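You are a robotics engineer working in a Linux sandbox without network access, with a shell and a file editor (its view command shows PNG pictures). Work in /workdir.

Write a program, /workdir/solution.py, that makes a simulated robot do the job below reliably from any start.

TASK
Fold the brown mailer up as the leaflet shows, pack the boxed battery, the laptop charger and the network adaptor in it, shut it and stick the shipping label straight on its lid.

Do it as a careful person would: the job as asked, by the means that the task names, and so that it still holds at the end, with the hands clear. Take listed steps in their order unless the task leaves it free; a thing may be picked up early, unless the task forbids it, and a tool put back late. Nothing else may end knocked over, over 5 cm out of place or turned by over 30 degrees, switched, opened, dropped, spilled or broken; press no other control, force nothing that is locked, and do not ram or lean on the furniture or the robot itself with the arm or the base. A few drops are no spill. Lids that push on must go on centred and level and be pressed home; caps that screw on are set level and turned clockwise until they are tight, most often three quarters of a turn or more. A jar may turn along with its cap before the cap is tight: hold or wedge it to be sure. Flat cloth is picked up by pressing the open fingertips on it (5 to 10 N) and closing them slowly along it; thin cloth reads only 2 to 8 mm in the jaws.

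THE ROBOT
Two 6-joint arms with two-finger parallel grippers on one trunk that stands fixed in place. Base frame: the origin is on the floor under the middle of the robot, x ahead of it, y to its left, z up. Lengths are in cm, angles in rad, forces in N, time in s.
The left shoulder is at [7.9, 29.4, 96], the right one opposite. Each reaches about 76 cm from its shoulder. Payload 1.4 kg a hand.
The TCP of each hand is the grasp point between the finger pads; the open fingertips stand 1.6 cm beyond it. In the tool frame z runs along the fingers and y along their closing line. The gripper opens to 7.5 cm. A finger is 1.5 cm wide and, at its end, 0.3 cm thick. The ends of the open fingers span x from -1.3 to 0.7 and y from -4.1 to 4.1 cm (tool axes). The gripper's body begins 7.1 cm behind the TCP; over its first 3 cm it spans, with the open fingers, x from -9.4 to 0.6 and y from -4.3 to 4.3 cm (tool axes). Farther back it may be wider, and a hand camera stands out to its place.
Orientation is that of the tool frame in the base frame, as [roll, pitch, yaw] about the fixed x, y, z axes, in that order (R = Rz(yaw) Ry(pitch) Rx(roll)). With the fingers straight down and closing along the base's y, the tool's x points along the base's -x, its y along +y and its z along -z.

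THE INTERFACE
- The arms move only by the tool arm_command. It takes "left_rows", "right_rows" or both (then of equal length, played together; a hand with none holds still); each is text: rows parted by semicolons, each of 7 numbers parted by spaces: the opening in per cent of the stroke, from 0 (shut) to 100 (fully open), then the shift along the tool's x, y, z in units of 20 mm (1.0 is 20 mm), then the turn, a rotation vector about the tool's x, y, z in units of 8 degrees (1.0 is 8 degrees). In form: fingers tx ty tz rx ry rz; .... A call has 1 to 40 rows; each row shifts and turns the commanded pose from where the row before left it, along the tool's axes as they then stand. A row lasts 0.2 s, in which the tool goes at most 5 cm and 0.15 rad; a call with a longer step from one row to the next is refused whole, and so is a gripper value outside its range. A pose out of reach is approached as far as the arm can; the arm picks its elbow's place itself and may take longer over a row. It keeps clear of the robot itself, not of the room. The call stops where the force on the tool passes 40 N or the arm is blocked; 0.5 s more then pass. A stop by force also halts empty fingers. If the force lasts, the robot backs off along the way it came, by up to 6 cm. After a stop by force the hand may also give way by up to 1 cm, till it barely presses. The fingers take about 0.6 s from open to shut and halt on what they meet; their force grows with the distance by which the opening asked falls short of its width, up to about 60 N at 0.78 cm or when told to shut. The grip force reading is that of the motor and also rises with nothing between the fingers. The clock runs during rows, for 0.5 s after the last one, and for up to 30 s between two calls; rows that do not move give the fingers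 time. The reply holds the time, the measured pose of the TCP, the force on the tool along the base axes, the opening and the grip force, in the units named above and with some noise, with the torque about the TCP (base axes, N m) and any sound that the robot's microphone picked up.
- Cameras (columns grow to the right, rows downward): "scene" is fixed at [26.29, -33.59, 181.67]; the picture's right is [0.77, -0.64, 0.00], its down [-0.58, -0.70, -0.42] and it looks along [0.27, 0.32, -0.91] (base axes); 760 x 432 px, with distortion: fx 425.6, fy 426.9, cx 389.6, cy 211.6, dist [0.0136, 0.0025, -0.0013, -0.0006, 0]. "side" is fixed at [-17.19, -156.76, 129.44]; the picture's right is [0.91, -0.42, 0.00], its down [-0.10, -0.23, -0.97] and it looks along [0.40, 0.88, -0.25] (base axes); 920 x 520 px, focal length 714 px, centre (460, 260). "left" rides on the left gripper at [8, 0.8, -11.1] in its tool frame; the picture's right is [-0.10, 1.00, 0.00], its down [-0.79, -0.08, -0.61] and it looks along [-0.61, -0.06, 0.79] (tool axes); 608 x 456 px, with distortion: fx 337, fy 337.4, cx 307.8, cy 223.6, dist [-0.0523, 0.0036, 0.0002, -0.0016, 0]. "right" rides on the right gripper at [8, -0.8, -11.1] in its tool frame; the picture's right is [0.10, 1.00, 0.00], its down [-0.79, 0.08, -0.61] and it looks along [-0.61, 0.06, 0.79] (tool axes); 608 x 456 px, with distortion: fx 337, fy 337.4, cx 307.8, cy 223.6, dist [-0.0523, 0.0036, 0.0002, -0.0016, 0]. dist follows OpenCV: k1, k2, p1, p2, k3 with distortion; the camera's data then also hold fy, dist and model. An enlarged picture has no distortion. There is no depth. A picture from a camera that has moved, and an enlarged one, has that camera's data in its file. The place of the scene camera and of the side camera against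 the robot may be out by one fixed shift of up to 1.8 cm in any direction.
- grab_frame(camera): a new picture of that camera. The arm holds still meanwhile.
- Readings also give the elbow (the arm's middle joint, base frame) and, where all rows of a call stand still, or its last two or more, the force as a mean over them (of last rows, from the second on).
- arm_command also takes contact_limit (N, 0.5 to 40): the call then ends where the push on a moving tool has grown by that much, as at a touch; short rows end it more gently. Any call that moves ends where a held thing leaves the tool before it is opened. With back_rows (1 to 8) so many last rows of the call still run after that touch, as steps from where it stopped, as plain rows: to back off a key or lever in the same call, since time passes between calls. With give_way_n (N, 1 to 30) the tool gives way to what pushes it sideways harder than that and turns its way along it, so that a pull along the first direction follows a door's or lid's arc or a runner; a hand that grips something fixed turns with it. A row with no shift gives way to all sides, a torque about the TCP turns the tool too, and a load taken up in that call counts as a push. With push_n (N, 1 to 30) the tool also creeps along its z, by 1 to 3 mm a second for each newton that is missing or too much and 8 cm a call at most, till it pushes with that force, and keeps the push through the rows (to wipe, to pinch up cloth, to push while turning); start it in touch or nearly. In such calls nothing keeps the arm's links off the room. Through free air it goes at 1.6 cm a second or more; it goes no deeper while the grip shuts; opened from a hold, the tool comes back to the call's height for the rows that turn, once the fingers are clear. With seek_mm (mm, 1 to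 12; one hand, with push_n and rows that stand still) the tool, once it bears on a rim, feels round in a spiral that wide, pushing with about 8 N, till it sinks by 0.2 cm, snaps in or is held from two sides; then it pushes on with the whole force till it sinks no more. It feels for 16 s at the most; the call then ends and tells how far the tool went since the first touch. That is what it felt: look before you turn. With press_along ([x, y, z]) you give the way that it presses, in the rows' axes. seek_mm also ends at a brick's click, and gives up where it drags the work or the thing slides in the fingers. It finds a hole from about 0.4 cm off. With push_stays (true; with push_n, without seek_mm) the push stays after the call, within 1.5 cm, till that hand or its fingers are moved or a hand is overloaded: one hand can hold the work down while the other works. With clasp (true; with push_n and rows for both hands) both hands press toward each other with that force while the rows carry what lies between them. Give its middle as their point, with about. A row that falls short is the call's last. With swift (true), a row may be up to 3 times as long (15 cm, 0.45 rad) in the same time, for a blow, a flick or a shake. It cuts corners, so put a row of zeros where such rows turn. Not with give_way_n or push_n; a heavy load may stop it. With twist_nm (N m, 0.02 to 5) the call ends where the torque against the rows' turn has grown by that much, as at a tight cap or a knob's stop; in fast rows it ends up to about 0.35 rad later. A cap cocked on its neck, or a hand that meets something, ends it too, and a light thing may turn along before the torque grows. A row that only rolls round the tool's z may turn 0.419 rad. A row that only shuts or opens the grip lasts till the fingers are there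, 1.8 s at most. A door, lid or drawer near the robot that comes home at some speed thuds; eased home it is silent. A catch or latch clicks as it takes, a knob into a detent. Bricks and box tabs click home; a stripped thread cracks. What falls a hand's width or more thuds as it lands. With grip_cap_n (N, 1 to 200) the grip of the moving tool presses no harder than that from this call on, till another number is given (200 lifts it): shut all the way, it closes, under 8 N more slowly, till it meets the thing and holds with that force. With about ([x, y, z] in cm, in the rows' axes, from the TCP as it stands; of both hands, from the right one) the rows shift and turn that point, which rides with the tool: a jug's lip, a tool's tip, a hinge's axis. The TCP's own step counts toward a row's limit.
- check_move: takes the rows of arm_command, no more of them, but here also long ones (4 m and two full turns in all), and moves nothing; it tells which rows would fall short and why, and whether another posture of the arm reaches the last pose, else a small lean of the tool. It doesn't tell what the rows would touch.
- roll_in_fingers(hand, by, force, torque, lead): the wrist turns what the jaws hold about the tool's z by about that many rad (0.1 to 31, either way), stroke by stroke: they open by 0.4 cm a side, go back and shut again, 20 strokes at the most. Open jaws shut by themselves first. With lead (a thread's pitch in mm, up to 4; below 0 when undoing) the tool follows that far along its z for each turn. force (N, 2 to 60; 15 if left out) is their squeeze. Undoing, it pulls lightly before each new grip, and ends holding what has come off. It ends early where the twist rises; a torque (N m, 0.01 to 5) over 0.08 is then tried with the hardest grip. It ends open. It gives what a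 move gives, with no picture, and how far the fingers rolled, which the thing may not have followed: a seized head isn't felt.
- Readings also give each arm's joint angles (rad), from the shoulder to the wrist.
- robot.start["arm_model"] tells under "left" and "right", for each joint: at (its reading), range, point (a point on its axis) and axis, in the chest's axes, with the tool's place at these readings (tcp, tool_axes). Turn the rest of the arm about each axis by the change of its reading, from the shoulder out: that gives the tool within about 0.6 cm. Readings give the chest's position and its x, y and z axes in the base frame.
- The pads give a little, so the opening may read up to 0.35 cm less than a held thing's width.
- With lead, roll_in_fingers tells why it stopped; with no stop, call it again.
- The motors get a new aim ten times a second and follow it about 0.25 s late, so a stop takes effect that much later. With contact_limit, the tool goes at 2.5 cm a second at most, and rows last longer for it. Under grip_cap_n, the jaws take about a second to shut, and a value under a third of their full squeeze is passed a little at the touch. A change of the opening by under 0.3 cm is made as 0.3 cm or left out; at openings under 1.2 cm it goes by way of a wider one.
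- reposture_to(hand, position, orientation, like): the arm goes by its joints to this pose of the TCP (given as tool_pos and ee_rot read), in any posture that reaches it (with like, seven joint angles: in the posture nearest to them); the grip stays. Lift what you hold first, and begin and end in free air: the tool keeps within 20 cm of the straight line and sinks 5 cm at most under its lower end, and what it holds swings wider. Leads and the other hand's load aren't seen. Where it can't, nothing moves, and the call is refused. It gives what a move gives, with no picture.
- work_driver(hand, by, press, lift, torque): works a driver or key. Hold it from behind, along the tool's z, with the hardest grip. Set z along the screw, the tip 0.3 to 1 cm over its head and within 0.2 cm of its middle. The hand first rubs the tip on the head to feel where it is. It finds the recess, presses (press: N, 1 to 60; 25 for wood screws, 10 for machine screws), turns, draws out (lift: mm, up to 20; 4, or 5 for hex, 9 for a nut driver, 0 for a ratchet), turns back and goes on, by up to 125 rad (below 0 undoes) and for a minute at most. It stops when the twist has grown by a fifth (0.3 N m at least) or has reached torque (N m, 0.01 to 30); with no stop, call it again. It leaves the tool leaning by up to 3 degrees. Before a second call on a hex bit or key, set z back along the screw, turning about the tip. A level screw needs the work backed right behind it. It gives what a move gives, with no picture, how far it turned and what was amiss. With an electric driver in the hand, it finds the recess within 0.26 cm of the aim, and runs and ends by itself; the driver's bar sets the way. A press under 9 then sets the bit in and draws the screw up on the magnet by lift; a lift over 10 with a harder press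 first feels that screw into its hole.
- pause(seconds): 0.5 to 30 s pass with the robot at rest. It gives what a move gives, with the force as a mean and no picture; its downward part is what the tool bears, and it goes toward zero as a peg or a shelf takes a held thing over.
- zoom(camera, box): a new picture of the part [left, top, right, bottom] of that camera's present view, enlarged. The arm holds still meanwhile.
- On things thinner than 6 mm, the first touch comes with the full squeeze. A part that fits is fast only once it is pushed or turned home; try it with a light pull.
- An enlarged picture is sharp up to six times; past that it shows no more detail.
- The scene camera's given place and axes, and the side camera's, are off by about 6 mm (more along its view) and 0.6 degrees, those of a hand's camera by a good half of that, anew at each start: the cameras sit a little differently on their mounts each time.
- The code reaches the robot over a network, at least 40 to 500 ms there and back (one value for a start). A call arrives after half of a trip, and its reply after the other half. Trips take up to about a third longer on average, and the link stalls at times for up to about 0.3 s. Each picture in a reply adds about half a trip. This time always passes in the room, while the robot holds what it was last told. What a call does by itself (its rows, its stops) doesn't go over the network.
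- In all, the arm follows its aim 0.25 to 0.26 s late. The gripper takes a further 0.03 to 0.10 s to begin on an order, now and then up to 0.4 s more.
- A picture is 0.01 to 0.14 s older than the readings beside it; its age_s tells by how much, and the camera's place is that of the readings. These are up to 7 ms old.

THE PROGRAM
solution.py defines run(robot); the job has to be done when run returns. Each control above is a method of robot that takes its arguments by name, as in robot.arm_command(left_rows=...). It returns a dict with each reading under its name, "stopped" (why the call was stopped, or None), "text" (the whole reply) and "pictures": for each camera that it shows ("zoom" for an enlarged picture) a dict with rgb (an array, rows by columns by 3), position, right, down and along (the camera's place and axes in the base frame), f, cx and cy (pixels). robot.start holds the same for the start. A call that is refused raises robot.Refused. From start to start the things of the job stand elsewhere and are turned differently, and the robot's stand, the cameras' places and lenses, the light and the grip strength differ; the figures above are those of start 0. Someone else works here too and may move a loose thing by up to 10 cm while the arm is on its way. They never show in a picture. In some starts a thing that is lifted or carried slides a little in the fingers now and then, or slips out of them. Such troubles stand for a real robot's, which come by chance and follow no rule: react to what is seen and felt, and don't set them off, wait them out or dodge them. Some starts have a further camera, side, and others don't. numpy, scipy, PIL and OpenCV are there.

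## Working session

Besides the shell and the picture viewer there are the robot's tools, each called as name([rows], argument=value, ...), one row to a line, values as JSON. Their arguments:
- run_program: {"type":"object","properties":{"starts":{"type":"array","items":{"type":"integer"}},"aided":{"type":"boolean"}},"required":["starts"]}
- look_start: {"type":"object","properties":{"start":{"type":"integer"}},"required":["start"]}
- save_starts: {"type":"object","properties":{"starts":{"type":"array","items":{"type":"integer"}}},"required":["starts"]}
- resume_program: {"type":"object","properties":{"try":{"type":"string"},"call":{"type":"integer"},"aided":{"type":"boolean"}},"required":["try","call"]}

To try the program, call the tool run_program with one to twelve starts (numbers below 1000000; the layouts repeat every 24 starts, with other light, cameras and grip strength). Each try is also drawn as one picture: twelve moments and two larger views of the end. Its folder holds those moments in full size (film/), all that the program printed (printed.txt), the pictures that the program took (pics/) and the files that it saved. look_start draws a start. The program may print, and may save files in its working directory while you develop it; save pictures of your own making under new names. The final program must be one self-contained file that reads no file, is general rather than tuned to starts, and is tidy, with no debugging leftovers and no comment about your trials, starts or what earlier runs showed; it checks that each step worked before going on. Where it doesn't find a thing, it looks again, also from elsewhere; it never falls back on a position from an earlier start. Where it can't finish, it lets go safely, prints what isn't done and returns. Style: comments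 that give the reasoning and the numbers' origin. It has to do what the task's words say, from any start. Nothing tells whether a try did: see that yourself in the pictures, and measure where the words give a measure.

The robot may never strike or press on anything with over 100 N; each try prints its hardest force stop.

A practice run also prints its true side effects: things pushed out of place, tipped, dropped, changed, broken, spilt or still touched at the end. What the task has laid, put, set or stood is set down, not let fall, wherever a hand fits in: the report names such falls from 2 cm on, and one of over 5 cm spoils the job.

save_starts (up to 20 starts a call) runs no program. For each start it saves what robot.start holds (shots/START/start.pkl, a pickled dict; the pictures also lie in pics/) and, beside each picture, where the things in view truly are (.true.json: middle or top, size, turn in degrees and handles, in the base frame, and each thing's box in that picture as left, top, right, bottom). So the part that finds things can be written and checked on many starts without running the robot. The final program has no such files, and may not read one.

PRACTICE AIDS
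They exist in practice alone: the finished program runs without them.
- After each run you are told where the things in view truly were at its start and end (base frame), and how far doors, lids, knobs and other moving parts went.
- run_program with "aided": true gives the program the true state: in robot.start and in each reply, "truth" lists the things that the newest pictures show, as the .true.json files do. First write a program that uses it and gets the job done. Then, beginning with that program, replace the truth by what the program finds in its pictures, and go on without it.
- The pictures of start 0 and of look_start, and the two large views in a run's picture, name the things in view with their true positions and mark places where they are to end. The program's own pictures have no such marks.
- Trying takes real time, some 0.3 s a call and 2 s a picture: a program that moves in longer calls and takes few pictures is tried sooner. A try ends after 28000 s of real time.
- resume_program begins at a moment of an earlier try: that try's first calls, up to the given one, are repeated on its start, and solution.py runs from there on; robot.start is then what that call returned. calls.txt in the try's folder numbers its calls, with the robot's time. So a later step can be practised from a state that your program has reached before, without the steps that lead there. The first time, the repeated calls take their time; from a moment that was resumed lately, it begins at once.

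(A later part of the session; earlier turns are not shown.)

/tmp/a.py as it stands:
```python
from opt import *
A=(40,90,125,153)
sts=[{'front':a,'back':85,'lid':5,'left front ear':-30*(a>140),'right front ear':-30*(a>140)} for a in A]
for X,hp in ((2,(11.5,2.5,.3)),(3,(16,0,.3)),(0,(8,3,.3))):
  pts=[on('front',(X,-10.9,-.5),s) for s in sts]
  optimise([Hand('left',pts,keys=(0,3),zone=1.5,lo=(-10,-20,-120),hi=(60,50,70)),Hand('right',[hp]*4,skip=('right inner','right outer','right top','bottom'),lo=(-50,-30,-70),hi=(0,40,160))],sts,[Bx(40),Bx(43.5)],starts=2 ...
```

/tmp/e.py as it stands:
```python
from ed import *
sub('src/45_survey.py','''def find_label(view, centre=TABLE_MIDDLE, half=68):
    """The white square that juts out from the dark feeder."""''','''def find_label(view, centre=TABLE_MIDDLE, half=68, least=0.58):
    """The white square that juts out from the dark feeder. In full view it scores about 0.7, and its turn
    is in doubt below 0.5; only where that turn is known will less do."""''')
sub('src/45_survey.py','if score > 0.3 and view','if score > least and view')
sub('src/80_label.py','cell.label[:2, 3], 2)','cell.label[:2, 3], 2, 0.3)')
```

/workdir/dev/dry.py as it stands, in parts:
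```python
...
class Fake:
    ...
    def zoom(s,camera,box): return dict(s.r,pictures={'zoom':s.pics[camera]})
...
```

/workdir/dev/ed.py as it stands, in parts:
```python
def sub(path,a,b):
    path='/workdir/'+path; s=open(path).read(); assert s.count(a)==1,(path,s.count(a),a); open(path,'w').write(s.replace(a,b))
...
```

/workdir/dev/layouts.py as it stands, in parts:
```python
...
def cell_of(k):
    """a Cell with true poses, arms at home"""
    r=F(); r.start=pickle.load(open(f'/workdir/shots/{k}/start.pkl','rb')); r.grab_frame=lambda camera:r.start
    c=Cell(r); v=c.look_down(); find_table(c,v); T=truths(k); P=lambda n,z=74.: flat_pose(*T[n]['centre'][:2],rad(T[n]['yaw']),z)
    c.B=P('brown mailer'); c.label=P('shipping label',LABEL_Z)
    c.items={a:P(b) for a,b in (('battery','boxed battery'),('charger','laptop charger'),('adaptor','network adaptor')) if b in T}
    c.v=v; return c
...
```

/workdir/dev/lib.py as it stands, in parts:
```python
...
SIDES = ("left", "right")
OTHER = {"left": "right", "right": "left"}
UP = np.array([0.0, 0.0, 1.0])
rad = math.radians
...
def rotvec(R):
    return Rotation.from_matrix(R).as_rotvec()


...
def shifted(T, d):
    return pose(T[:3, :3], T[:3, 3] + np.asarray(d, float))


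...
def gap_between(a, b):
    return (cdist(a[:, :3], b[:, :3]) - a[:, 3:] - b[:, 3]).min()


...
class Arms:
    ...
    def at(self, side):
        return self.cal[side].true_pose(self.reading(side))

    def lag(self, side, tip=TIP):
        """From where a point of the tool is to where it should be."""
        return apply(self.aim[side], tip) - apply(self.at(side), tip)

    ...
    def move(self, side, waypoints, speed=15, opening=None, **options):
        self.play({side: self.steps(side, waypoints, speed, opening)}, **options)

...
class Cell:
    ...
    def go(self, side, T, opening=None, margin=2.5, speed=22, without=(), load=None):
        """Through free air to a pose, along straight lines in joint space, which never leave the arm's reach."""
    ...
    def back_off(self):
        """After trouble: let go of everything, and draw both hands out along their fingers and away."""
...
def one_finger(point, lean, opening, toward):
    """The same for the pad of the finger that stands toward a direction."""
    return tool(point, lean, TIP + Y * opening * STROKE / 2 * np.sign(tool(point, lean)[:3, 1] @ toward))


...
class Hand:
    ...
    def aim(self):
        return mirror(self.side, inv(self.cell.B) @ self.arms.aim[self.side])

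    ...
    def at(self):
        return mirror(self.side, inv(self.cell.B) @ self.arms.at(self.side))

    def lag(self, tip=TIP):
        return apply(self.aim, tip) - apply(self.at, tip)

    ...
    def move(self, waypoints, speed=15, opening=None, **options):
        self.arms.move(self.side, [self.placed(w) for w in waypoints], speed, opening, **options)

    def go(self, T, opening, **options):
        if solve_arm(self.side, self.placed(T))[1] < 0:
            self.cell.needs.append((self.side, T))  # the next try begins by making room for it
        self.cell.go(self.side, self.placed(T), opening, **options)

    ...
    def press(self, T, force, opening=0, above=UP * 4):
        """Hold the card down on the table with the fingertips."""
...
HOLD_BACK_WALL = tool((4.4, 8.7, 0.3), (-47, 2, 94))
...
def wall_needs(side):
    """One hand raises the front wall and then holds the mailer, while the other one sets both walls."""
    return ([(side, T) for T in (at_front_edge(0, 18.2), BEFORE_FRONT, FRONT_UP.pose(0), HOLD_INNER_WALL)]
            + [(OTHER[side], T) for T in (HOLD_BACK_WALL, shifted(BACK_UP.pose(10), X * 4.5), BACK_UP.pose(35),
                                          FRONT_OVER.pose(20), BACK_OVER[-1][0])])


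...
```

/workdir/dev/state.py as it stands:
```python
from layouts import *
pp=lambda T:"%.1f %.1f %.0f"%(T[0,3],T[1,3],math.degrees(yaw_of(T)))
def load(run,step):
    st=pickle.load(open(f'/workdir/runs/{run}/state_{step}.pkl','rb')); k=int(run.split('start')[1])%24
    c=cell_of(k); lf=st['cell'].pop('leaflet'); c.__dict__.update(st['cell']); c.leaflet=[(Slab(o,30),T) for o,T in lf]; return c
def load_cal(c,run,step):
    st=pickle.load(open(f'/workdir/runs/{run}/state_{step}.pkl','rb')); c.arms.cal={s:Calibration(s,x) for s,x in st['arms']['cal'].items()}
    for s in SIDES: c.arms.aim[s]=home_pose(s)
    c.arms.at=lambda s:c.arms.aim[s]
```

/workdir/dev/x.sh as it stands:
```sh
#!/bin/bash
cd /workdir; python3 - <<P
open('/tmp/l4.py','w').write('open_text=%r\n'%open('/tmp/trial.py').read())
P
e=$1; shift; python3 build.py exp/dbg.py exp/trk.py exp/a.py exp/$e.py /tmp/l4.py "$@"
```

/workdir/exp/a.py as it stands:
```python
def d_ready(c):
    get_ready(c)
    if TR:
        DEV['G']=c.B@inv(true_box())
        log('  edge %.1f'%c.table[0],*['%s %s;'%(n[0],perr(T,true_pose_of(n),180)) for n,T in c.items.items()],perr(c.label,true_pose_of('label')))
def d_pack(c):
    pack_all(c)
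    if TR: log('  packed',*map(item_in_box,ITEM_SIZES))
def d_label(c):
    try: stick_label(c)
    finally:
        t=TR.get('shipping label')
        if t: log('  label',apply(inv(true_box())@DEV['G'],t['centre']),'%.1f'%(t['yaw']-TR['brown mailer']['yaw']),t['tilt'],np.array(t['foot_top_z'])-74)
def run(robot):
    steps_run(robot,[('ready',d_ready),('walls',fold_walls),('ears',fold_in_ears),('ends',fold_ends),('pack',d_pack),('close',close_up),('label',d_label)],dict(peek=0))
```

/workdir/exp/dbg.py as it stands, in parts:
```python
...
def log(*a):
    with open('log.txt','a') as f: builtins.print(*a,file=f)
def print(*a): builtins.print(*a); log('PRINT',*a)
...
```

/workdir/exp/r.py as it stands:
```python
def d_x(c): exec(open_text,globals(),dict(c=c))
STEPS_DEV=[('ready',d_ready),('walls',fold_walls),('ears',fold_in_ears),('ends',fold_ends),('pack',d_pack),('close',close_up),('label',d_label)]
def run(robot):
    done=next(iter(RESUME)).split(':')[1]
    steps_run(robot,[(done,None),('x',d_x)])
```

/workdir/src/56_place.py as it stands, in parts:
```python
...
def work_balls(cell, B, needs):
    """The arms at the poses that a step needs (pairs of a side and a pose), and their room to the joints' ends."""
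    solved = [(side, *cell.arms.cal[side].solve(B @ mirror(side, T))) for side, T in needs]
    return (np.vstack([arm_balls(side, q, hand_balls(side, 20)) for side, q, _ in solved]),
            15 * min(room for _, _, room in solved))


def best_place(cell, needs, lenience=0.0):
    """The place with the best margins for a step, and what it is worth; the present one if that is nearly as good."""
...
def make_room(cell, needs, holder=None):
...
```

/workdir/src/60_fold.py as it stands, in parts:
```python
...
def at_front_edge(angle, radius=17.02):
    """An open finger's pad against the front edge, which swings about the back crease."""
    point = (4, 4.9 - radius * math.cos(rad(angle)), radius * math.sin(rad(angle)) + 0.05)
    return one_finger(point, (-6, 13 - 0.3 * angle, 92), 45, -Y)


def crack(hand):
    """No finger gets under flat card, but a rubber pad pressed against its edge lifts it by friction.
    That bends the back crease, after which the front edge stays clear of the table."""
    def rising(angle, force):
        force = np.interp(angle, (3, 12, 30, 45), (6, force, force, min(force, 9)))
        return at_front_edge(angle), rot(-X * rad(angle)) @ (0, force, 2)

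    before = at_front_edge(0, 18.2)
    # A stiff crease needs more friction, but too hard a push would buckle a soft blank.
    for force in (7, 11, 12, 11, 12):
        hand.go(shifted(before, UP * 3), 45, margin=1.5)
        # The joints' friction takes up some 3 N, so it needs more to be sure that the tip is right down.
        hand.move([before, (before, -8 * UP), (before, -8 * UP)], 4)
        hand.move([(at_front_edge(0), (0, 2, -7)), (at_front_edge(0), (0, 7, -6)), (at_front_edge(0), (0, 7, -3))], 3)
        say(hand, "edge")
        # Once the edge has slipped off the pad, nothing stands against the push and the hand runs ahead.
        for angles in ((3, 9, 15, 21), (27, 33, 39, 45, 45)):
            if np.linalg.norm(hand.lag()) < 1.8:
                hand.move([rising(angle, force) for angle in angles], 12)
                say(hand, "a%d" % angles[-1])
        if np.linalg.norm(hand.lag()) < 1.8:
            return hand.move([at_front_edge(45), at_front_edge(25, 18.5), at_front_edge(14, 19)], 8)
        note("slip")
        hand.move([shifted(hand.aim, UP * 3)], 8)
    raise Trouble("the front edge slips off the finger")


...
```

```bash
cd /workdir; cat > /tmp/trial.py <<'EOF'
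hand = Hand(c, max(SIDES, key=lambda side: best_place(c, wall_needs(side))[1]))
make_room(c, wall_needs(hand.side)); c.back_off()
holder=hand.other
holder.press(HOLD_BACK_WALL, 20); holder.move([(HOLD_BACK_WALL, (0, -4, -21))])
log('n',c.robot.n)
def edge(angle,lean,radius=17.02):
    point = (4, 4.9 - radius * math.cos(rad(angle)), radius * math.sin(rad(angle)) + 0.05)
    return one_finger(point, lean, 45, -Y)
first=True
for lean in [(-6,13,92),(-6,13,104),(-6,13,80),(0,13,90),(-6,3,104),(-6,3,80),(0,3,90),(6,13,80),(6,13,100),(-6,25,92),(0,25,90),(-15,13,105),(-15,13,75)]:
    before=edge(0,lean,18.2); E=edge(0,lean)
    if first: hand.go(shifted(before, UP * 3), 45, margin=1.5)
    hand.move([shifted(before,UP*3),before, (before, -8 * UP), (before, -8 * UP)], 5)
    hand.move([(E, (0, 2, -7)), (E, (0, 7, -6)),(E, (0, 7, -6))], 3)
    l0=hand.lag(); e=np.degrees(rotvec(hand.at[:3,:3]@hand.aim[:3,:3].T))
    if first: c.robot.zoom(camera=hand.side,box=[204,200,404,350]); first=False
    hand.move([(E, (0, 7, -3)),(edge(3,lean),(0,6,2)),(edge(5,lean),(0,7,2)),(edge(5,lean),(0,7,2))],12)
    l1=hand.lag(); ok=np.linalg.norm(l1)<1.8
    log(lean,l0,e,l1,'OK' if ok else 'slip')
    hand.move([edge(5,lean),edge(5,lean,18.5)] if ok else [shifted(hand.aim,UP*3)],8)
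EOF
dev/x.sh r 140.10:ready
```

```text
resume 140_start10 call 60
```

resume_program(try="140_start10", call=60, aided=true)

```text
start 10: the program ran to its end; ended at 134 s after 0 calls; force stops 0; side effects: none; picture: runs/141_start10/film.png
truly, at the start (base frame, cm): brown mailer middle [38.1, -4.1, 74.1], turned -88.0 degrees; boxed battery middle [35.9, 37.7, 74.8], turned -99.0 degrees; brown mailer inside top [38.5, -4.1, 74.3], turned -88.0 degrees; laptop charger middle [62.1, 20.1, 75.1], turned -177.0 degrees; network adaptor middle [30.4, -34.3, 74.8], turned -54.0 degrees; shipping label middle [62.1, -24.1, 81.5], turned -93.0 degrees; brown mailer left front ear middle [29.2, 7.7, 74.1], turned to -0.0 degrees (shut 90.0, open 0.0); brown mailer left outer wall middle [37.5, 9.9, 74.1], turned to -0.0 degrees (shut 90.0, open 0.0); brown mailer left wall top middle [37.4, 13.9, 74.1], turned to 0.0 degrees (shut 90.0, open 0.0); brown mailer left inner wall middle [37.2, 17.8, 74.1], turned to 0.0 degrees (shut 90.0, open 0.0); brown mailer front wall middle [29.6, -4.4, 74.1], turned to -0.0 degrees (shut 90.0, open 0.0); brown mailer left back ear middle [46.0, 8.4, 74.1], turned to 0.0 degrees (shut 90.0, open 0.0); brown mailer right front ear middle [30.2, -16.6, 74.1], turned to -0.0 degrees (shut 90.0, open 0.0); brown mailer right outer wall middle [38.7, -18.1, 74.1], turned to -0.0 degrees (shut 90.0, open 0.0); brown mailer right wall top middle [38.9, -22.1, 74.1], turned to 0.0 degrees (shut 90.0, open 0.0); brown mailer back wall middle [46.7, -3.7, 74.1], turned to -0.0 degrees (shut 90.0, open 0.0)
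truly, at the end (base frame, cm): brown mailer middle [38.1, -4.1, 74.1], turned -88.0 degrees; boxed battery middle [35.9, 37.7, 74.8], turned -99.0 degrees; brown mailer inside top [38.5, -4.1, 74.3], turned -88.0 degrees; laptop charger middle [62.1, 20.1, 75.1], turned -177.0 degrees; network adaptor middle [30.4, -34.3, 74.8], turned -54.0 degrees; shipping label middle [62.1, -24.1, 81.5], turned -93.0 degrees; brown mailer right inner wall middle [39.0, -25.9, 74.1], turned to 0.0 degrees (shut 90.0, open 0.0); brown mailer right wall top middle [38.9, -22.1, 74.1], turned to 0.0 degrees (shut 90.0, open 0.0); brown mailer right front ear middle [30.2, -16.6, 74.1], turned to -0.0 degrees (shut 90.0, open 0.0); brown mailer left inner wall middle [37.2, 17.8, 74.1], turned to 0.0 degrees (shut 90.0, open 0.0); brown mailer right outer wall middle [38.7, -18.1, 74.1], turned to -0.0 degrees (shut 90.0, open 0.0); brown mailer left wall top middle [37.4, 13.9, 74.1], turned to 0.0 degrees (shut 90.0, open 0.0); brown mailer left front ear middle [29.2, 7.7, 74.1], turned to -0.0 degrees (shut 90.0, open 0.0); brown mailer left outer wall middle [37.5, 9.9, 74.1], turned to -0.0 degrees (shut 90.0, open 0.0); brown mailer right back ear middle [47.0, -15.9, 74.1], turned to 0.0 degrees (shut 90.0, open 0.0); brown mailer front wall middle [29.6, -4.4, 74.1], turned to -0.0 degrees (shut 90.0, open 0.0)
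truly, parts that move: brown mailer left front ear turns from 90 (shut) to 0 (open) degrees: -0 at the start, -0 to -0 on the way, -0 at the end; brown mailer left outer wall turns from 90 (shut) to 0 (open) degrees: -0 at the start, -0 to -0 on the way, -0 at the end; brown mailer left wall top turns from 90 (shut) to 0 (open) degrees: 0 at the start, 0 to 0 on the way, 0 at the end; brown mailer left inner wall turns from 90 (shut) to 0 (open) degrees: 0 at the start, 0 to 0 on the way, 0 at the end; brown mailer front wall turns from 90 (shut) to 0 (open) degrees: -0 at the start, -0 to -0 on the way, -0 at the end; brown mailer left back ear turns from 90 (shut) to 0 (open) degrees: 0 at the start, 0 to 0 on the way, 0 at the end; brown mailer right front ear turns from 90 (shut) to 0 (open) degrees: -0 at the start, -0 to -0 on the way, -0 at the end; brown mailer right outer wall turns from 90 (shut) to 0 (open) degrees: -0 at the start, -0 to -0 on the way, -0 at the end
```

```bash
cd /workdir; cat runs/141_start10/log.txt; sed -i "s/'d_x(c): exec/XX/" exp/r.py; grep -n "exec" exp/r.py
```

```text
FAIL x Traceback (most recent call last):
  File "solution.py", line 2720, in steps_run
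    try: f(c)
         ~^^^
  File "solution.py", line 2780, in d_x
    def d_x(c): exec(open_text,globals(),dict(c=c))
                ~~~~^^^^^^^^^^^^^^^^^^^^^^^^^^^^^^^
  File "<string>", line 1, in <module>
  File "<string>", line 1, in <lambda>
NameError: name 'c' is not defined

1:def d_x(c): exec(open_text,globals(),dict(c=c))
```

```bash
cd /workdir; sed -i 's/exec(open_text,globals(),dict(c=c))/exec(open_text,dict(globals(),c=c))/' exp/r.py; dev/x.sh r 140.10:ready
```

```text
resume 140_start10 call 60
```

resume_program(try="140_start10", call=60)

```text
start 10: the program ran to its end; ended at 348 s after 89 calls; force stops 0; side effects: sp box back is still touched; picture: runs/142_start10/film.png
truly, at the start (base frame, cm): brown mailer middle [38.1, -4.1, 74.1], turned -88.0 degrees; boxed battery middle [35.9, 37.7, 74.8], turned -99.0 degrees; brown mailer inside top [38.5, -4.1, 74.3], turned -88.0 degrees; laptop charger middle [62.1, 20.1, 75.1], turned -177.0 degrees; network adaptor middle [30.4, -34.3, 74.8], turned -54.0 degrees; shipping label middle [62.1, -24.1, 81.5], turned -93.0 degrees; brown mailer left front ear middle [29.2, 7.7, 74.1], turned to -0.0 degrees (shut 90.0, open 0.0); brown mailer left outer wall middle [37.5, 9.9, 74.1], turned to -0.0 degrees (shut 90.0, open 0.0); brown mailer left wall top middle [37.4, 13.9, 74.1], turned to 0.0 degrees (shut 90.0, open 0.0); brown mailer left inner wall middle [37.2, 17.8, 74.1], turned to 0.0 degrees (shut 90.0, open 0.0); brown mailer front wall middle [29.6, -4.4, 74.1], turned to -0.0 degrees (shut 90.0, open 0.0); brown mailer left back ear middle [46.0, 8.4, 74.1], turned to 0.0 degrees (shut 90.0, open 0.0); brown mailer right front ear middle [30.2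, -16.6, 74.1], turned to -0.0 degrees (shut 90.0, open 0.0); brown mailer right outer wall middle [38.7, -18.1, 74.1], turned to -0.0 degrees (shut 90.0, open 0.0); brown mailer right wall top middle [38.9, -22.1, 74.1], turned to 0.0 degrees (shut 90.0, open 0.0); brown mailer back wall middle [46.7, -3.7, 74.1], turned to -0.0 degrees (shut 90.0, open 0.0)
truly, at the end (base frame, cm): brown mailer middle [41.1, -1.4, 74.2], turned -78.0 degrees; boxed battery middle [35.9, 37.7, 74.8], turned -99.0 degrees; brown mailer inside top [41.5, -1.4, 74.3], turned -78.0 degrees; laptop charger middle [48.9, 40.1, 75.1], turned -180.0 degrees; network adaptor middle [30.4, -34.3, 74.8], turned -54.0 degrees; shipping label middle [62.1, -24.1, 81.5], turned -93.0 degrees; brown mailer back wall middle [49.4, 0.3, 74.1], turned to -0.0 degrees (shut 90.0, open 0.0); brown mailer left back ear middle [46.7, 12.2, 74.2], turned to 0.1 degrees (shut 90.0, open 0.0); brown mailer front wall middle [32.7, -3.2, 74.2], turned to 0.1 degrees (shut 90.0, open 0.0); brown mailer right front ear middle [35.4, -15.1, 74.2], turned to 0.1 degrees (shut 90.0, open 0.0); brown mailer left outer wall middle [38.1, 12.3, 74.2], turned to 0.3 degrees (shut 90.0, open 0.0); brown mailer lid middle [57.6, 2.1, 74.1], turned to 0.0 degrees (shut 90.0, open 0.0); brown mailer left lid wing middle [55.0, 13.7, 74.2], turned to 0.0 degrees (shut 90.0, open 0.0); brown mailer left wall top middle [37.3, 16.1, 74.2], turned to 0.0 degrees (shut 90.0, open 0.0); brown mailer right outer wall middle [44.0, -15.1, 74.2], turned to 0.3 degrees (shut 90.0, open 0.0); brown mailer left front ear middle [30.3, 8.7, 74.2], turned to 0.0 degrees (shut 90.0, open 0.0)
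truly, parts that move: brown mailer left front ear turns from 90 (shut) to 0 (open) degrees: -0 at the start, -0 to -0 on the way, 0 at the end; brown mailer left outer wall turns from 90 (shut) to 0 (open) degrees: -0 at the start, -0 to 0.9 on the way, 0.3 at the end; brown mailer left wall top turns from 90 (shut) to 0 (open) degrees: 0 at the start, 0 to 0 on the way, 0 at the end; brown mailer left inner wall turns from 90 (shut) to 0 (open) degrees: 0 at the start, 0 to 0 on the way, 0 at the end; brown mailer front wall turns from 90 (shut) to 0 (open) degrees: -0 at the start, -0.1 to 2.1 on the way, 0.1 at the end; brown mailer left back ear turns from 90 (shut) to 0 (open) degrees: 0 at the start, 0 to 0.1 on the way, 0.1 at the end; brown mailer right front ear turns from 90 (shut) to 0 (open) degrees: -0 at the start, -0 to 0.1 on the way, 0.1 at the end; brown mailer right outer wall turns from 90 (shut) to 0 (open) degrees: -0 at the start, -0 to 0.8 on the way, 0.3 at the end
```

```bash
cd /workdir; cat runs/142_start10/log.txt; ls runs/142_start10/pics/*.png | tail -3
```

```text
   place 39.3 -4.4 -88 -> 42.0 0.0 -82 2.9
   aside charger 63.6 18.9 3
   pick charger 1 est -0.0 0.2 0.2 true -1.1 0.2 0.9
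    grip charger l [23.4 26.   0.8] lag [-0.1 -0.1 -0.1] F [ 0.  0. -1.] w4.38
   place 39.3 -4.4 -88 -> 42.0 0.0 -82 2.9
   slide 7 7 4.2
    down l [12.8 12.9  0. ] lag [ 0.1 -0.3  0.1] F [-0. -0. -5.] w0.00
    down r [12.8 12.6 -0.1] lag [ 0.1 -0.1  0.2] F [-0.  0. -5.] w0.00
    slid l [13.2 13.2 -0. ] lag [-0.3 -0.7  0.1] F [ 3.  1. -4.] w0.00
    slid r [12.5 12.9  0.1] lag [ 0.4 -0.3  0. ] F [-2.  2. -3.] w0.00
  see 91 moved 1.5 -0.6 2.8 ERR -2.8 2.4 9.0 
n 94
(-6, 13, 92) [-0.  -0.4 -0. ] [ 1.3  0.5 -0.6] [ 0.  -0.5 -0. ] OK
(-6, 13, 104) [-0.1 -0.4  0.1] [ 0.9  0.1 -0.7] [-0.1 -0.5 -0.1] OK
(-6, 13, 80) [ 0.8 -2.5 -0.6] [ 4.9  2.2 -0.3] [ 1.4 -5.4 -2.5] slip
(0, 13, 90) [ 0.2 -0.6  0.1] [ 1.1  0.7 -0.2] [ 0.2 -0.7 -0. ] OK
(-6, 3, 104) [ 0.  -0.6  0.1] [ 1.1  0.2 -0.4] [ 0.  -0.7 -0. ] OK
(-6, 3, 80) [ 0.3 -0.6  0. ] [1.4 0.5 0.4] [ 1.1 -5.3 -1.5] slip
(0, 3, 90) [ 0.3 -0.8  0. ] [ 1.8  1.3 -0.1] [ 1.1 -5.  -1.7] slip
(6, 13, 80) [ 0.5 -0.6  0.1] [1.5 1.5 0.1] [ 0.5 -0.7 -0.1] OK
(6, 13, 100) [ 1.5 -3.  -0.6] [6.2 3.1 0.4] [ 1.5 -4.4 -2.1] slip
(-6, 25, 92) [ 0.7 -1.9 -1. ] [ 3.7  1.8 -0.6] [ 1.4 -4.5 -3.1] slip
(0, 25, 90) [ 1.1 -2.2 -0.9] [ 4.7  2.7 -0.3] [ 1.4 -4.2 -2.7] slip
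(-15, 13, 105) [ 0.6 -3.5 -1.9] [ 7.8  1.4 -0.8] [ 1.5 -5.6 -3.2] slip
(-15, 13, 75) [ 0.6 -3.8 -1.4] [ 8.3  1.1 -0.5] [ 1.5 -5.9 -3. ] slip
== x n149 t348 p6 cpu5 41.6 -1.6 -79 
runs/142_start10/pics/106_zoom.png
runs/142_start10/pics/119_zoom.png
runs/142_start10/pics/128_zoom.png
```

```bash
cd /workdir; cat exp/trk.py; python3 -c "
from PIL import Image
print(Image.open('runs/142_start10/pics/128_zoom.png').size)"
```

```text
def dump(v):
    p=dict(v.pic); p['rgb']=cv2.imencode('.jpg',p['rgb'],[cv2.IMWRITE_JPEG_QUALITY,97,cv2.IMWRITE_JPEG_SAMPLING_FACTOR,cv2.IMWRITE_JPEG_SAMPLING_FACTOR_444])[1]
    return dict(cam='scene' if not hasattr(v,'reading') else 'hand',pic=p,T=v.T,clear=np.packbits(v.clear>0))
_vi=View.__init__
def _init(s,p): _vi(s,p); s.pic=p
View.__init__=_init
def save(c,tag,**k): pickle.dump(k,open('%s_%04d.pkl'%(tag,c.robot.n),'wb'))
def audit(c,views,B,A,creases,held,B0):
    Bt,At=(true_box(),true_angles()) if TR else (B,A); age={n:c.robot.n-TRN.get(LONG[n],0) for n in CREASES}
    save(c,'ins',views=[dump(v) for v in views],B0=B0,A0=dict(c.angles),creases=list(creases),B=Bt,A=At,age=age,pinching=c.pinching,held=held,packed=list(c.packed))
    At['bottom']=TR['brown mailer']['tilt'] if TR else A['bottom']; ok=lambda n:n in At and (age[n]<14 or n in('front','back','bottom'))
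    e=inv(Bt)@B; m=inv(B0)@B
    log('  see',c.robot.n,*(['moved',perr(B,B0)] if np.linalg.norm(m[:2,3])>1.2 or abs(yaw_of(m))>.06 else []),*(['ERR',perr(B,Bt)] if np.linalg.norm(e[:2,3])>.65 or abs(yaw_of(e))>.03 else []),*(['tilt',TR['brown mailer']['tilt']] if TR and TR['brown mailer']['tilt']>1 else []),
        ' '.join('%s%.0f'%(short(n),A[n])+('/%.0f'%At[n] if ok(n) and abs(At[n]-A[n])>5 else '') for n in CREASES if n in creases or ok(n) and abs(At[n]-A[n])>16))
def item_true(name):
    t=TR[NAMES[name]]; return DEV['G']@flat_pose(*t['centre'][:2],rad(t['yaw']),t['centre'][2]-ITEM_SIZES[name][2]/2)
def item_in_box(name):
    t=TR[NAMES[name]]; return '%s %s y%.0f t%.0f'%(name[0],apply(inv(true_box())@DEV['G'],t['centre']),(t['yaw']-TR['brown mailer']['yaw']+90)%180-90,t['tilt'])
def audit_item(c,tag,views,name,N,E):
    T=item_true(name) if TR else E
    if TR and tag=='load': T=c.B@inv(true_box())@T
    save(c,tag,views=[dump(v) for v in views],name=name,N=N,T=T,B=c.B,A=dict(c.angles))
    log('  ',tag,name,len(views),'est',perr(E,N),'true',perr(T,N,180))
def audit_label(c,views,L,G,x,ag):
    t=TR.get('shipping label'); save(c,'label',views=[dump(v) for v in views],L=L,G=G,t=t,gauge=DEV['G'],B=c.B,A=dict(c.angles),Bt=true_box() if TR else c.B)
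    log('  held',x*(1,1,1,57.3,57.3,57.3),[int(a[0]) for a in ag],*([apply(inv(L)@c.B@inv(true_box())@DEV['G'],t['centre']),'yaw %.1f'%(t['yaw']-TR['brown mailer']['yaw']-math.degrees(yaw_of(inv(c.B)@L))),t['tilt']] if t else []))
(608, 454)
```

View /workdir/runs/142_start10/pics/128_zoom.png

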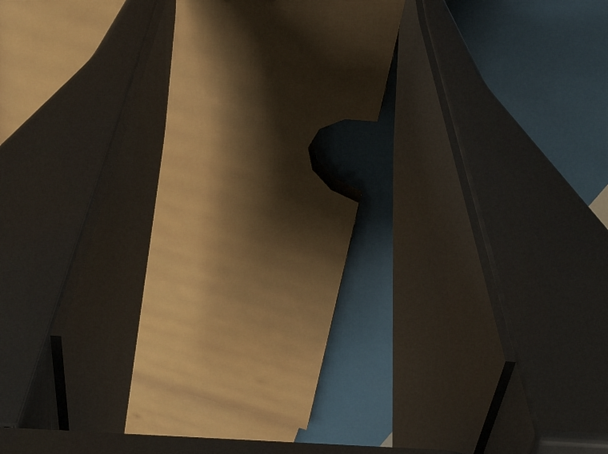

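```bash
cd /workdir; cat > /tmp/trial.py <<'EOF'
hand = Hand(c, max(SIDES, key=lambda side: best_place(c, wall_needs(side))[1]))
make_room(c, wall_needs(hand.side)); c.back_off()
holder=hand.other
holder.press(HOLD_BACK_WALL, 20); holder.move([(HOLD_BACK_WALL, (0, -4, -21))])
log('n',c.robot.n,hand.side)
dy=0
def edge(angle,lean,radius=17.02):
    point = (4, 4.9+dy - radius * math.cos(rad(angle)), radius * math.sin(rad(angle)) + 0.05)
    return one_finger(point, lean, 45, -Y)
first=True
for lean in [(-6,13,92),(-6,8,100),(-6,3,104),(-3,5,100),(-6,-3,104),(-10,3,104),(-4,5,115),(6,5,78),(-4,-8,104),(0,5,90)]:
  out=[]
  for N in (5,8,11):
    before=edge(0,lean,18.2); E=edge(0,lean)
    if first: hand.go(shifted(before, UP * 3), 45, margin=1.5); first=False
    hand.move([shifted(before,UP*3),before, (before, -8 * UP), (before, -8 * UP),(E, (0, 2, -7)), (E, (0, N, -6)),(E, (0, N, -6))], 4)
    l0=hand.lag()
    if np.linalg.norm(l0)<1.8:
        hand.move([(E, (0, N, -3)),(edge(3,lean),(0,N,2)),(edge(7,lean),(0,N,2))]+[(edge(7,lean),(0,N,2))]*5,12)
    l1=hand.lag(); ok=np.linalg.norm(l1)<1.8
    out.append('%.1f %s'%(l0[1],'OK %.1f'%l1[1] if ok else 'slip'))
    hand.move([edge(7,lean),edge(7,lean,18.5)] if ok else [shifted(hand.aim,UP*3)],8)
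    if ok: dy=0.5*dy+0.5*(dy-l1[1]-0.2)
  log(lean,out,'%.1f'%dy)
EOF
dev/x.sh r 140.10:ready
```

```text
resume 140_start10 call 60
```

resume_program(try="140_start10", call=60)

```text
start 10: the program ran to its end; ended at 463 s after 112 calls; force stops 0; side effects: sp box is still touched; picture: runs/143_start10/film.png
truly, at the start (base frame, cm): brown mailer middle [38.1, -4.1, 74.1], turned -88.0 degrees; boxed battery middle [35.9, 37.7, 74.8], turned -99.0 degrees; brown mailer inside top [38.5, -4.1, 74.3], turned -88.0 degrees; laptop charger middle [62.1, 20.1, 75.1], turned -177.0 degrees; network adaptor middle [30.4, -34.3, 74.8], turned -54.0 degrees; shipping label middle [62.1, -24.1, 81.5], turned -93.0 degrees; brown mailer left front ear middle [29.2, 7.7, 74.1], turned to -0.0 degrees (shut 90.0, open 0.0); brown mailer left outer wall middle [37.5, 9.9, 74.1], turned to -0.0 degrees (shut 90.0, open 0.0); brown mailer left wall top middle [37.4, 13.9, 74.1], turned to 0.0 degrees (shut 90.0, open 0.0); brown mailer left inner wall middle [37.2, 17.8, 74.1], turned to 0.0 degrees (shut 90.0, open 0.0); brown mailer front wall middle [29.6, -4.4, 74.1], turned to -0.0 degrees (shut 90.0, open 0.0); brown mailer left back ear middle [46.0, 8.4, 74.1], turned to 0.0 degrees (shut 90.0, open 0.0); brown mailer right front ear middle [30.2, -16.6, 74.1], turned to -0.0 degrees (shut 90.0, open 0.0); brown mailer right outer wall middle [38.7, -18.1, 74.1], turned to -0.0 degrees (shut 90.0, open 0.0); brown mailer right wall top middle [38.9, -22.1, 74.1], turned to 0.0 degrees (shut 90.0, open 0.0); brown mailer back wall middle [46.7, -3.7, 74.1], turned to -0.0 degrees (shut 90.0, open 0.0)
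truly, at the end (base frame, cm): brown mailer middle [44.4, -1.2, 74.1], turned -66.0 degrees; boxed battery middle [35.9, 37.7, 74.8], turned -99.0 degrees; brown mailer inside top [44.8, -1.1, 74.3], turned -66.0 degrees; laptop charger middle [48.6, 40.0, 75.1], turned -179.0 degrees; network adaptor middle [30.4, -34.3, 74.8], turned -54.0 degrees; shipping label middle [62.1, -24.1, 81.5], turned -93.0 degrees; brown mailer front wall middle [36.7, -4.8, 74.2], turned to -0.0 degrees (shut 90.0, open 0.0); brown mailer back wall middle [52.2, 2.3, 74.2], turned to 0.0 degrees (shut 90.0, open 0.0); brown mailer left back ear middle [47.0, 13.3, 74.2], turned to 0.2 degrees (shut 90.0, open 0.0); brown mailer left outer wall middle [38.6, 11.5, 74.2], turned to 0.0 degrees (shut 90.0, open 0.0); brown mailer right front ear middle [41.8, -15.8, 74.2], turned to 0.0 degrees (shut 90.0, open 0.0); brown mailer left wall top middle [37.0, 15.1, 74.2], turned to -0.0 degrees (shut 90.0, open 0.0); brown mailer left front ear middle [31.8, 6.4, 74.2], turned to 0.0 degrees (shut 90.0, open 0.0); brown mailer lid middle [59.9, 5.8, 74.2], turned to -0.0 degrees (shut 90.0, open 0.0); brown mailer left lid wing middle [54.8, 16.5, 74.2], turned to 0.0 degrees (shut 90.0, open 0.0); brown mailer right back ear middle [57.1, -8.8, 74.2], turned to 0.0 degrees (shut 90.0, open 0.0)
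truly, parts that move: brown mailer left front ear turns from 90 (shut) to 0 (open) degrees: -0 at the start, -0 to -0 on the way, 0 at the end; brown mailer left outer wall turns from 90 (shut) to 0 (open) degrees: -0 at the start, -0 to 1.3 on the way, 0 at the end; brown mailer left wall top turns from 90 (shut) to 0 (open) degrees: 0 at the start, 0 to 0 on the way, -0 at the end; brown mailer left inner wall turns from 90 (shut) to 0 (open) degrees: 0 at the start, 0 to 0 on the way, 0 at the end; brown mailer front wall turns from 90 (shut) to 0 (open) degrees: -0 at the start, -0.1 to 6.3 on the way, -0 at the end; brown mailer left back ear turns from 90 (shut) to 0 (open) degrees: 0 at the start, 0 to 0.2 on the way, 0.2 at the end; brown mailer right front ear turns from 90 (shut) to 0 (open) degrees: -0 at the start, -0 to -0 on the way, 0 at the end; brown mailer right outer wall turns from 90 (shut) to 0 (open) degrees: -0 at the start, -0 to 1.2 on the way, 0.1 at the end
```

```bash
cd /workdir; tail -n 13 runs/143_start10/log.txt
```

```text
  see 91 moved 1.4 -0.4 2.9 ERR -2.9 2.6 9.0 
n 94 right
(-6, 13, 92) ['1.2 slip', '-4.2 slip', '-6.4 slip'] 0.0
(-6, 8, 100) ['-0.3 OK -0.5', '-0.4 OK -0.5', '-0.6 OK -1.3'] 0.8
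(-6, 3, 104) ['-0.4 OK -0.5', '-0.4 OK -0.6', '-0.8 OK -1.4'] 1.7
(-3, 5, 100) ['-0.5 OK -0.6', '-0.5 OK -0.6', '-0.7 OK -1.3'] 2.7
(-6, -3, 104) ['-3.0 slip', '-5.8 slip', '-7.9 slip'] 2.7
(-10, 3, 104) ['-0.4 slip', '-0.6 OK -0.6', '-0.6 slip'] 2.9
(-4, 5, 115) ['-1.8 slip', '-4.5 slip', '-6.4 slip'] 2.9
(6, 5, 78) ['0.8 slip', '-1.4 slip', '-2.1 slip'] 2.9
(-4, -8, 104) ['-0.0 slip', '-3.5 slip', '-8.1 slip'] 2.9
(0, 5, 90) ['-2.5 slip', '-2.1 slip', '-6.9 slip'] 2.9
== x n172 t462 p5 cpu5 41.8 -1.5 -79 
```

```bash
cd /workdir; cat > /tmp/e.py <<'EOF'
from ed import *
f='src/60_fold.py'
sub(f,'''    """An open finger's pad against the front edge, which swings about the back crease."""''','''    """An open finger's pad against the front edge, which swings about the back crease. The edge is only 3 mm high,
    so the finger stands nearly upright and is turned till its lowest corner is sure to touch first."""''')
sub(f,"(-6, 13 - 0.3 * angle, 92)","(-5, 6 - 0.15 * angle, 101)")
sub(f,'''    # A stiff crease needs more friction, but too hard a push would buckle a soft blank.
    for force in (7, 11, 12, 11, 12):''','''    # A stiff crease needs more friction, but a hard push buckles a soft blank and shifts any.
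    for force in (8, 10, 11.5):''')
sub(f,"(6, force, force, min(force, 9))","(7, force, force, min(force, 9.5))")
EOF
cd dev; PYTHONPATH=. python3 /tmp/e.py; cd ..; python3 build.py exp/dbg.py exp/trk.py exp/a.py; cat > /tmp/t.py <<'EOF'
from state import *
for k in range(24):
    c=cell_of(k); c.items={}
    side=max(SIDES, key=lambda side: best_place(c, wall_needs(side))[1]); B,w=best_place(c,wall_needs(side))
    if k in(0,5,9,10):
        g=[gap_between(work_balls(c,B,[(side,at_front_edge(a))])[0],work_balls(c,B,[(OTHER[side],HOLD_BACK_WALL)])[0]) for a in (0,20,45)]
        print(np.round(g,1),end='')
    print(k,side[0],'%.1f'%w,end='; ')
EOF
dev/py /tmp/t.py
```

```text
[9.7 8.3 8.2]0 r 2.9; 1 l 3.0; 2 l 2.6; 3 l 2.9; 4 r 3.0; [9.9 8.7 8.6]5 l 2.9; 6 l 3.0; 7 r 3.0; 8 l 1.0; [10.1  8.2  6.8]9 l 3.0; [9.7 8.3 8.1]10 r 2.9; 11 l 3.0; 12 r 3.0; 13 l 2.9; 14 r 3.0; 15 l 2.9; 16 l 2.9; 17 l 2.6; 18 l 2.9; 19 r 2.5; 20 l 2.6; 21 l 2.8; 22 l 2.5; 23 l 3.0; 
```

run_program(starts=[2,8,9,10,12,14,15,16,17,18,19,22], aided=true)

```text
start 2: the program ran to its end; ended at 1851 s after 854 calls; force stops 0; side effects: none; picture: runs/144_start2/film.png
truly, at the start (base frame, cm): brown mailer middle [40.6, 6.5, 74.1], turned -86.0 degrees; boxed battery middle [58.7, 35.0, 74.8], turned -123.0 degrees; brown mailer inside top [41.0, 6.5, 74.3], turned -86.0 degrees; laptop charger middle [39.9, 42.4, 75.1], turned -35.0 degrees; network adaptor middle [54.7, -20.4, 74.8], turned 161.0 degrees; shipping label middle [64.8, -32.1, 81.5], turned -76.0 degrees; brown mailer left inner wall middle [39.2, 28.3, 74.1], turned to 0.0 degrees (shut 90.0, open 0.0); brown mailer right inner wall middle [42.0, -15.3, 74.1], turned to 0.0 degrees (shut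 90.0, open 0.0); brown mailer left wall top middle [39.4, 24.4, 74.1], turned to 0.0 degrees (shut 90.0, open 0.0); brown mailer left front ear middle [31.4, 18.1, 74.1], turned to -0.0 degrees (shut 90.0, open 0.0); brown mailer right wall top middle [41.8, -11.5, 74.1], turned to 0.0 degrees (shut 90.0, open 0.0); brown mailer left outer wall middle [39.7, 20.5, 74.1], turned to -0.0 degrees (shut 90.0, open 0.0); brown mailer right front ear middle [33.0, -6.2, 74.1], turned to -0.0 degrees (shut 90.0, open 0.0); brown mailer right outer wall middle [41.5, -7.5, 74.1], turned to -0.0 degrees (shut 90.0, open 0.0)
truly, at the end (base frame, cm): brown mailer middle [36.5, 0.6, 74.1], turned -87.0 degrees; boxed battery middle [36.7, 1.0, 75.1], turned 94.0 degrees; brown mailer inside top [36.9, 0.6, 74.3], turned -87.0 degrees; laptop charger middle [36.4, 3.3, 77.1], turned -86.0 degrees; network adaptor middle [36.8, -3.8, 76.8], turned -177.0 degrees; shipping label middle [64.8, -32.1, 81.5], turned -76.0 degrees; brown mailer left wall top middle [36.0, 10.6, 81.5], turned to 85.8 degrees (shut 90.0, open 0.0); brown mailer right wall top middle [37.1, -9.4, 81.4], turned to 90.7 degrees (shut 90.0, open 0.0); brown mailer left front ear middle [33.2, 10.4, 77.7], turned to 89.4 degrees (shut 90.0, open 0.0); brown mailer left outer wall middle [36.0, 10.9, 77.8], turned to 89.6 degrees (shut 90.0, open 0.0); brown mailer right front ear middle [34.3, -9.6, 77.7], turned to 89.4 degrees (shut 90.0, open 0.0); brown mailer left inner wall middle [36.0, 10.2, 77.9], turned to 93.6 degrees (shut 90.0, open 0.0); brown mailer left lid wing middle [36.3, 9.8, 78.6], turned to 89.2 degrees (shut 90.0, open 0.0); brown mailer right outer wall middle [37.1, -9.8, 77.8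], turned to 89.6 degrees (shut 90.0, open 0.0); brown mailer left back ear middle [38.7, 10.7, 77.6], turned to 89.4 degrees (shut 90.0, open 0.0); brown mailer right inner wall middle [37.0, -9.1, 77.9], turned to 88.8 degrees (shut 90.0, open 0.0)
truly, parts that move: brown mailer left inner wall turns from 90 (shut) to 0 (open) degrees: 0 at the start, 0 to 110.7 on the way, 93.6 at the end; brown mailer right inner wall turns from 90 (shut) to 0 (open) degrees: 0 at the start, -0.1 to 111.2 on the way, 88.8 at the end; brown mailer left wall top turns from 90 (shut) to 0 (open) degrees: 0 at the start, -0.4 to 87.2 on the way, 85.8 at the end; brown mailer left front ear turns from 90 (shut) to 0 (open) degrees: -0 at the start, -8.8 to 155.7 on the way, 89.4 at the end; brown mailer right wall top turns from 90 (shut) to 0 (open) degrees: 0 at the start, 0 to 91.7 on the way, 90.7 at the end; brown mailer left outer wall turns from 90 (shut) to 0 (open) degrees: -0 at the start, -0.1 to 90.3 on the way, 89.6 at the end; brown mailer right front ear turns from 90 (shut) to 0 (open) degrees: -0 at the start, -8.8 to 157.2 on the way, 89.4 at the end; brown mailer right outer wall turns from 90 (shut) to 0 (open) degrees: -0 at the start, -0 to 90.3 on the way, 89.6 at the end

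start 8: the program ran to its end; ended at 659 s after 292 calls; force stops 0; side effects: none; picture: runs/144_start8/film.png
truly, at the start (base frame, cm): brown mailer middle [31.4, 4.0, 74.1], turned -106.0 degrees; boxed battery middle [50.7, 36.2, 74.8], turned 78.0 degrees; brown mailer inside top [31.8, 3.9, 74.3], turned -106.0 degrees; laptop charger middle [37.3, 41.3, 75.1], turned -82.0 degrees; network adaptor middle [28.9, -42.4, 74.8], turned -94.0 degrees; shipping label middle [52.6, -27.8, 81.5], turned -69.0 degrees; brown mailer left outer wall middle [35.2, 17.5, 74.1], turned to -0.0 degrees (shut 90.0, open 0.0); brown mailer left wall top middle [36.3, 21.3, 74.1], turned to 0.0 degrees (shut 90.0, open 0.0); brown mailer left inner wall middle [37.3, 25.0, 74.1], turned to 0.0 degrees (shut 90.0, open 0.0); brown mailer left front ear middle [26.6, 18.0, 74.1], turned to -0.0 degrees (shut 90.0, open 0.0); brown mailer left back ear middle [42.8, 13.4, 74.1], turned to 0.0 degrees (shut 90.0, open 0.0); brown mailer front wall middle [23.2, 6.3, 74.1], turned to -0.0 degrees (shut 90.0, open 0.0); brown mailer left lid wing middle [50.8, 10.8, 74.1], turned to 0.0 degrees (shut 90.0, open 0.0); brown mailer back wall middle [39.6, 1.7, 74.1], turned to -0.0 degrees (shut 90.0, open 0.0); brown mailer lid middle [47.7, -0.6, 74.1], turned to -0.0 degrees (shut 90.0, open 0.0); brown mailer right front ear middle [20.0, -5.4, 74.1], turned to -0.0 degrees (shut 90.0, open 0.0)
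truly, at the end (base frame, cm): brown mailer middle [39.1, 0.7, 74.4], turned -82.0 degrees; boxed battery middle [50.7, 36.2, 74.8], turned 78.0 degrees; brown mailer inside top [39.5, 0.7, 74.6], turned -82.0 degrees; laptop charger middle [37.8, 44.4, 75.1], turned -45.0 degrees; network adaptor middle [28.9, -42.4, 74.8], turned -94.0 degrees; shipping label middle [52.5, -28.0, 81.5], turned -68.0 degrees; brown mailer left inner wall middle [36.2, 22.4, 74.6], turned to 0.1 degrees (shut 90.0, open 0.0); brown mailer left wall top middle [36.7, 18.5, 74.5], turned to 0.1 degrees (shut 90.0, open 0.0); brown mailer right inner wall middle [42.0, -21.0, 74.6], turned to 0.0 degrees (shut 90.0, open 0.0); brown mailer right wall top middle [41.5, -17.2, 74.5], turned to -0.0 degrees (shut 90.0, open 0.0); brown mailer right front ear middle [32.4, -12.5, 74.9], turned to 0.1 degrees (shut 90.0, open 0.0); brown mailer left outer wall middle [37.3, 14.5, 74.5], turned to 0.5 degrees (shut 90.0, open 0.0); brown mailer left front ear middle [29.2, 11.6, 74.9], turned to 0.1 degrees (shut 90.0, open 0.0); brown mailer right outer wall middle [40.9, -13.2, 74.5], turned to 0.6 degrees (shut 90.0, open 0.0); label feeder middle [56.7, -26.3, 77.7], turned -68.0 degrees; brown mailer left back ear middle [45.8, 13.8, 74.2], turned to 0.0 degrees (shut 90.0, open 0.0)
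truly, parts that move: brown mailer left outer wall turns from 90 (shut) to 0 (open) degrees: -0 at the start, -0 to 2.7 on the way, 0.5 at the end; brown mailer left wall top turns from 90 (shut) to 0 (open) degrees: 0 at the start, 0 to 0.1 on the way, 0.1 at the end; brown mailer left inner wall turns from 90 (shut) to 0 (open) degrees: 0 at the start, 0 to 0.1 on the way, 0.1 at the end; brown mailer left front ear turns from 90 (shut) to 0 (open) degrees: -0 at the start, -0 to 0.1 on the way, 0.1 at the end; brown mailer left back ear turns from 90 (shut) to 0 (open) degrees: 0 at the start, 0 to 0.1 on the way, 0 at the end; brown mailer front wall turns from 90 (shut) to 0 (open) degrees: -0 at the start, -0.4 to 9 on the way, -0.4 at the end; brown mailer left lid wing turns from 90 (shut) to 0 (open) degrees: 0 at the start, 0 to 0.1 on the way, 0.1 at the end; brown mailer back wall turns from 90 (shut) to 0 (open) degrees: -0 at the start, -0 to 16.6 on the way, 3.5 at the end

start 9: the program ran to its end; ended at 684 s after 277 calls; force stops 0; side effects: none; picture: runs/144_start9/film.png
truly, at the start (base frame, cm): brown mailer middle [45.6, 6.7, 74.1], turned -110.0 degrees; boxed battery middle [54.6, 42.4, 74.8], turned 57.0 degrees; brown mailer inside top [46.0, 6.6, 74.3], turned -110.0 degrees; laptop charger middle [35.0, 46.7, 75.1], turned -83.0 degrees; network adaptor middle [49.6, -25.3, 74.8], turned 17.0 degrees; shipping label middle [53.8, -37.0, 81.5], turned -91.0 degrees; brown mailer front wall middle [37.6, 9.6, 74.1], turned to -0.0 degrees (shut 90.0, open 0.0); brown mailer left front ear middle [41.9, 21.0, 74.1], turned to -0.0 degrees (shut 90.0, open 0.0); brown mailer right front ear middle [33.6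, -1.8, 74.1], turned to -0.0 degrees (shut 90.0, open 0.0); brown mailer left outer wall middle [50.4, 19.9, 74.1], turned to -0.0 degrees (shut 90.0, open 0.0); brown mailer left wall top middle [51.8, 23.6, 74.1], turned to 0.0 degrees (shut 90.0, open 0.0); brown mailer right outer wall middle [40.8, -6.5, 74.1], turned to -0.0 degrees (shut 90.0, open 0.0); label feeder middle [58.3, -37.1, 77.7], turned -91.0 degrees; brown mailer left inner wall middle [53.1, 27.3, 74.1], turned to 0.0 degrees (shut 90.0, open 0.0); brown mailer back wall middle [53.7, 3.8, 74.1], turned to -0.0 degrees (shut 90.0, open 0.0); brown mailer right inner wall middle [38.2, -13.9, 74.1], turned to 0.0 degrees (shut 90.0, open 0.0)
truly, at the end (base frame, cm): brown mailer middle [42.4, 3.7, 74.2], turned -99.0 degrees; boxed battery middle [51.9, 45.2, 74.8], turned -45.0 degrees; brown mailer inside top [42.7, 3.7, 74.3], turned -99.0 degrees; laptop charger middle [35.0, 46.7, 75.1], turned -83.0 degrees; network adaptor middle [40.2, -37.9, 74.8], turned 0.0 degrees; shipping label middle [53.8, -37.0, 81.5], turned -91.0 degrees; brown mailer left front ear middle [36.0, 17.0, 74.3], turned to 0.0 degrees (shut 90.0, open 0.0); brown mailer left inner wall middle [45.8, 25.3, 74.2], turned to 0.1 degrees (shut 90.0, open 0.0); brown mailer right inner wall middle [38.9, -17.9, 74.2], turned to 0.1 degrees (shut 90.0, open 0.0); brown mailer left wall top middle [45.2, 21.5, 74.2], turned to 0.0 degrees (shut 90.0, open 0.0); brown mailer right wall top middle [39.5, -14.1, 74.2], turned to 0.0 degrees (shut 90.0, open 0.0); brown mailer left outer wall middle [44.5, 17.5, 74.2], turned to 0.2 degrees (shut 90.0, open 0.0); brown mailer right outer wall middle [40.2, -10.1, 74.2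], turned to 0.2 degrees (shut 90.0, open 0.0); label feeder middle [58.3, -37.1, 77.7], turned -91.0 degrees; brown mailer right front ear middle [32.2, -7.0, 74.3], turned to 0.1 degrees (shut 90.0, open 0.0); brown mailer front wall middle [33.9, 5.0, 74.3], turned to 0.4 degrees (shut 90.0, open 0.0)
truly, parts that move: brown mailer front wall turns from 90 (shut) to 0 (open) degrees: -0 at the start, -0.7 to 0.6 on the way, 0.4 at the end; brown mailer left front ear turns from 90 (shut) to 0 (open) degrees: -0 at the start, -0 to 0.1 on the way, 0 at the end; brown mailer right front ear turns from 90 (shut) to 0 (open) degrees: -0 at the start, -0 to 0.1 on the way, 0.1 at the end; brown mailer left outer wall turns from 90 (shut) to 0 (open) degrees: -0 at the start, -0 to 0.3 on the way, 0.2 at the end; brown mailer left wall top turns from 90 (shut) to 0 (open) degrees: 0 at the start, -0.1 to 0 on the way, 0 at the end; brown mailer right outer wall turns from 90 (shut) to 0 (open) degrees: -0 at the start, -0 to 0.4 on the way, 0.2 at the end; brown mailer left inner wall turns from 90 (shut) to 0 (open) degrees: 0 at the start, 0 to 0.1 on the way, 0.1 at the end; brown mailer back wall turns from 90 (shut) to 0 (open) degrees: -0 at the start, -0 to 0.6 on the way, 0.6 at the end

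start 10: the program ran to its end; ended at 2087 s after 821 calls; force stops 1, the hardest at 42 N; side effects: none; picture: runs/144_start10/film.png
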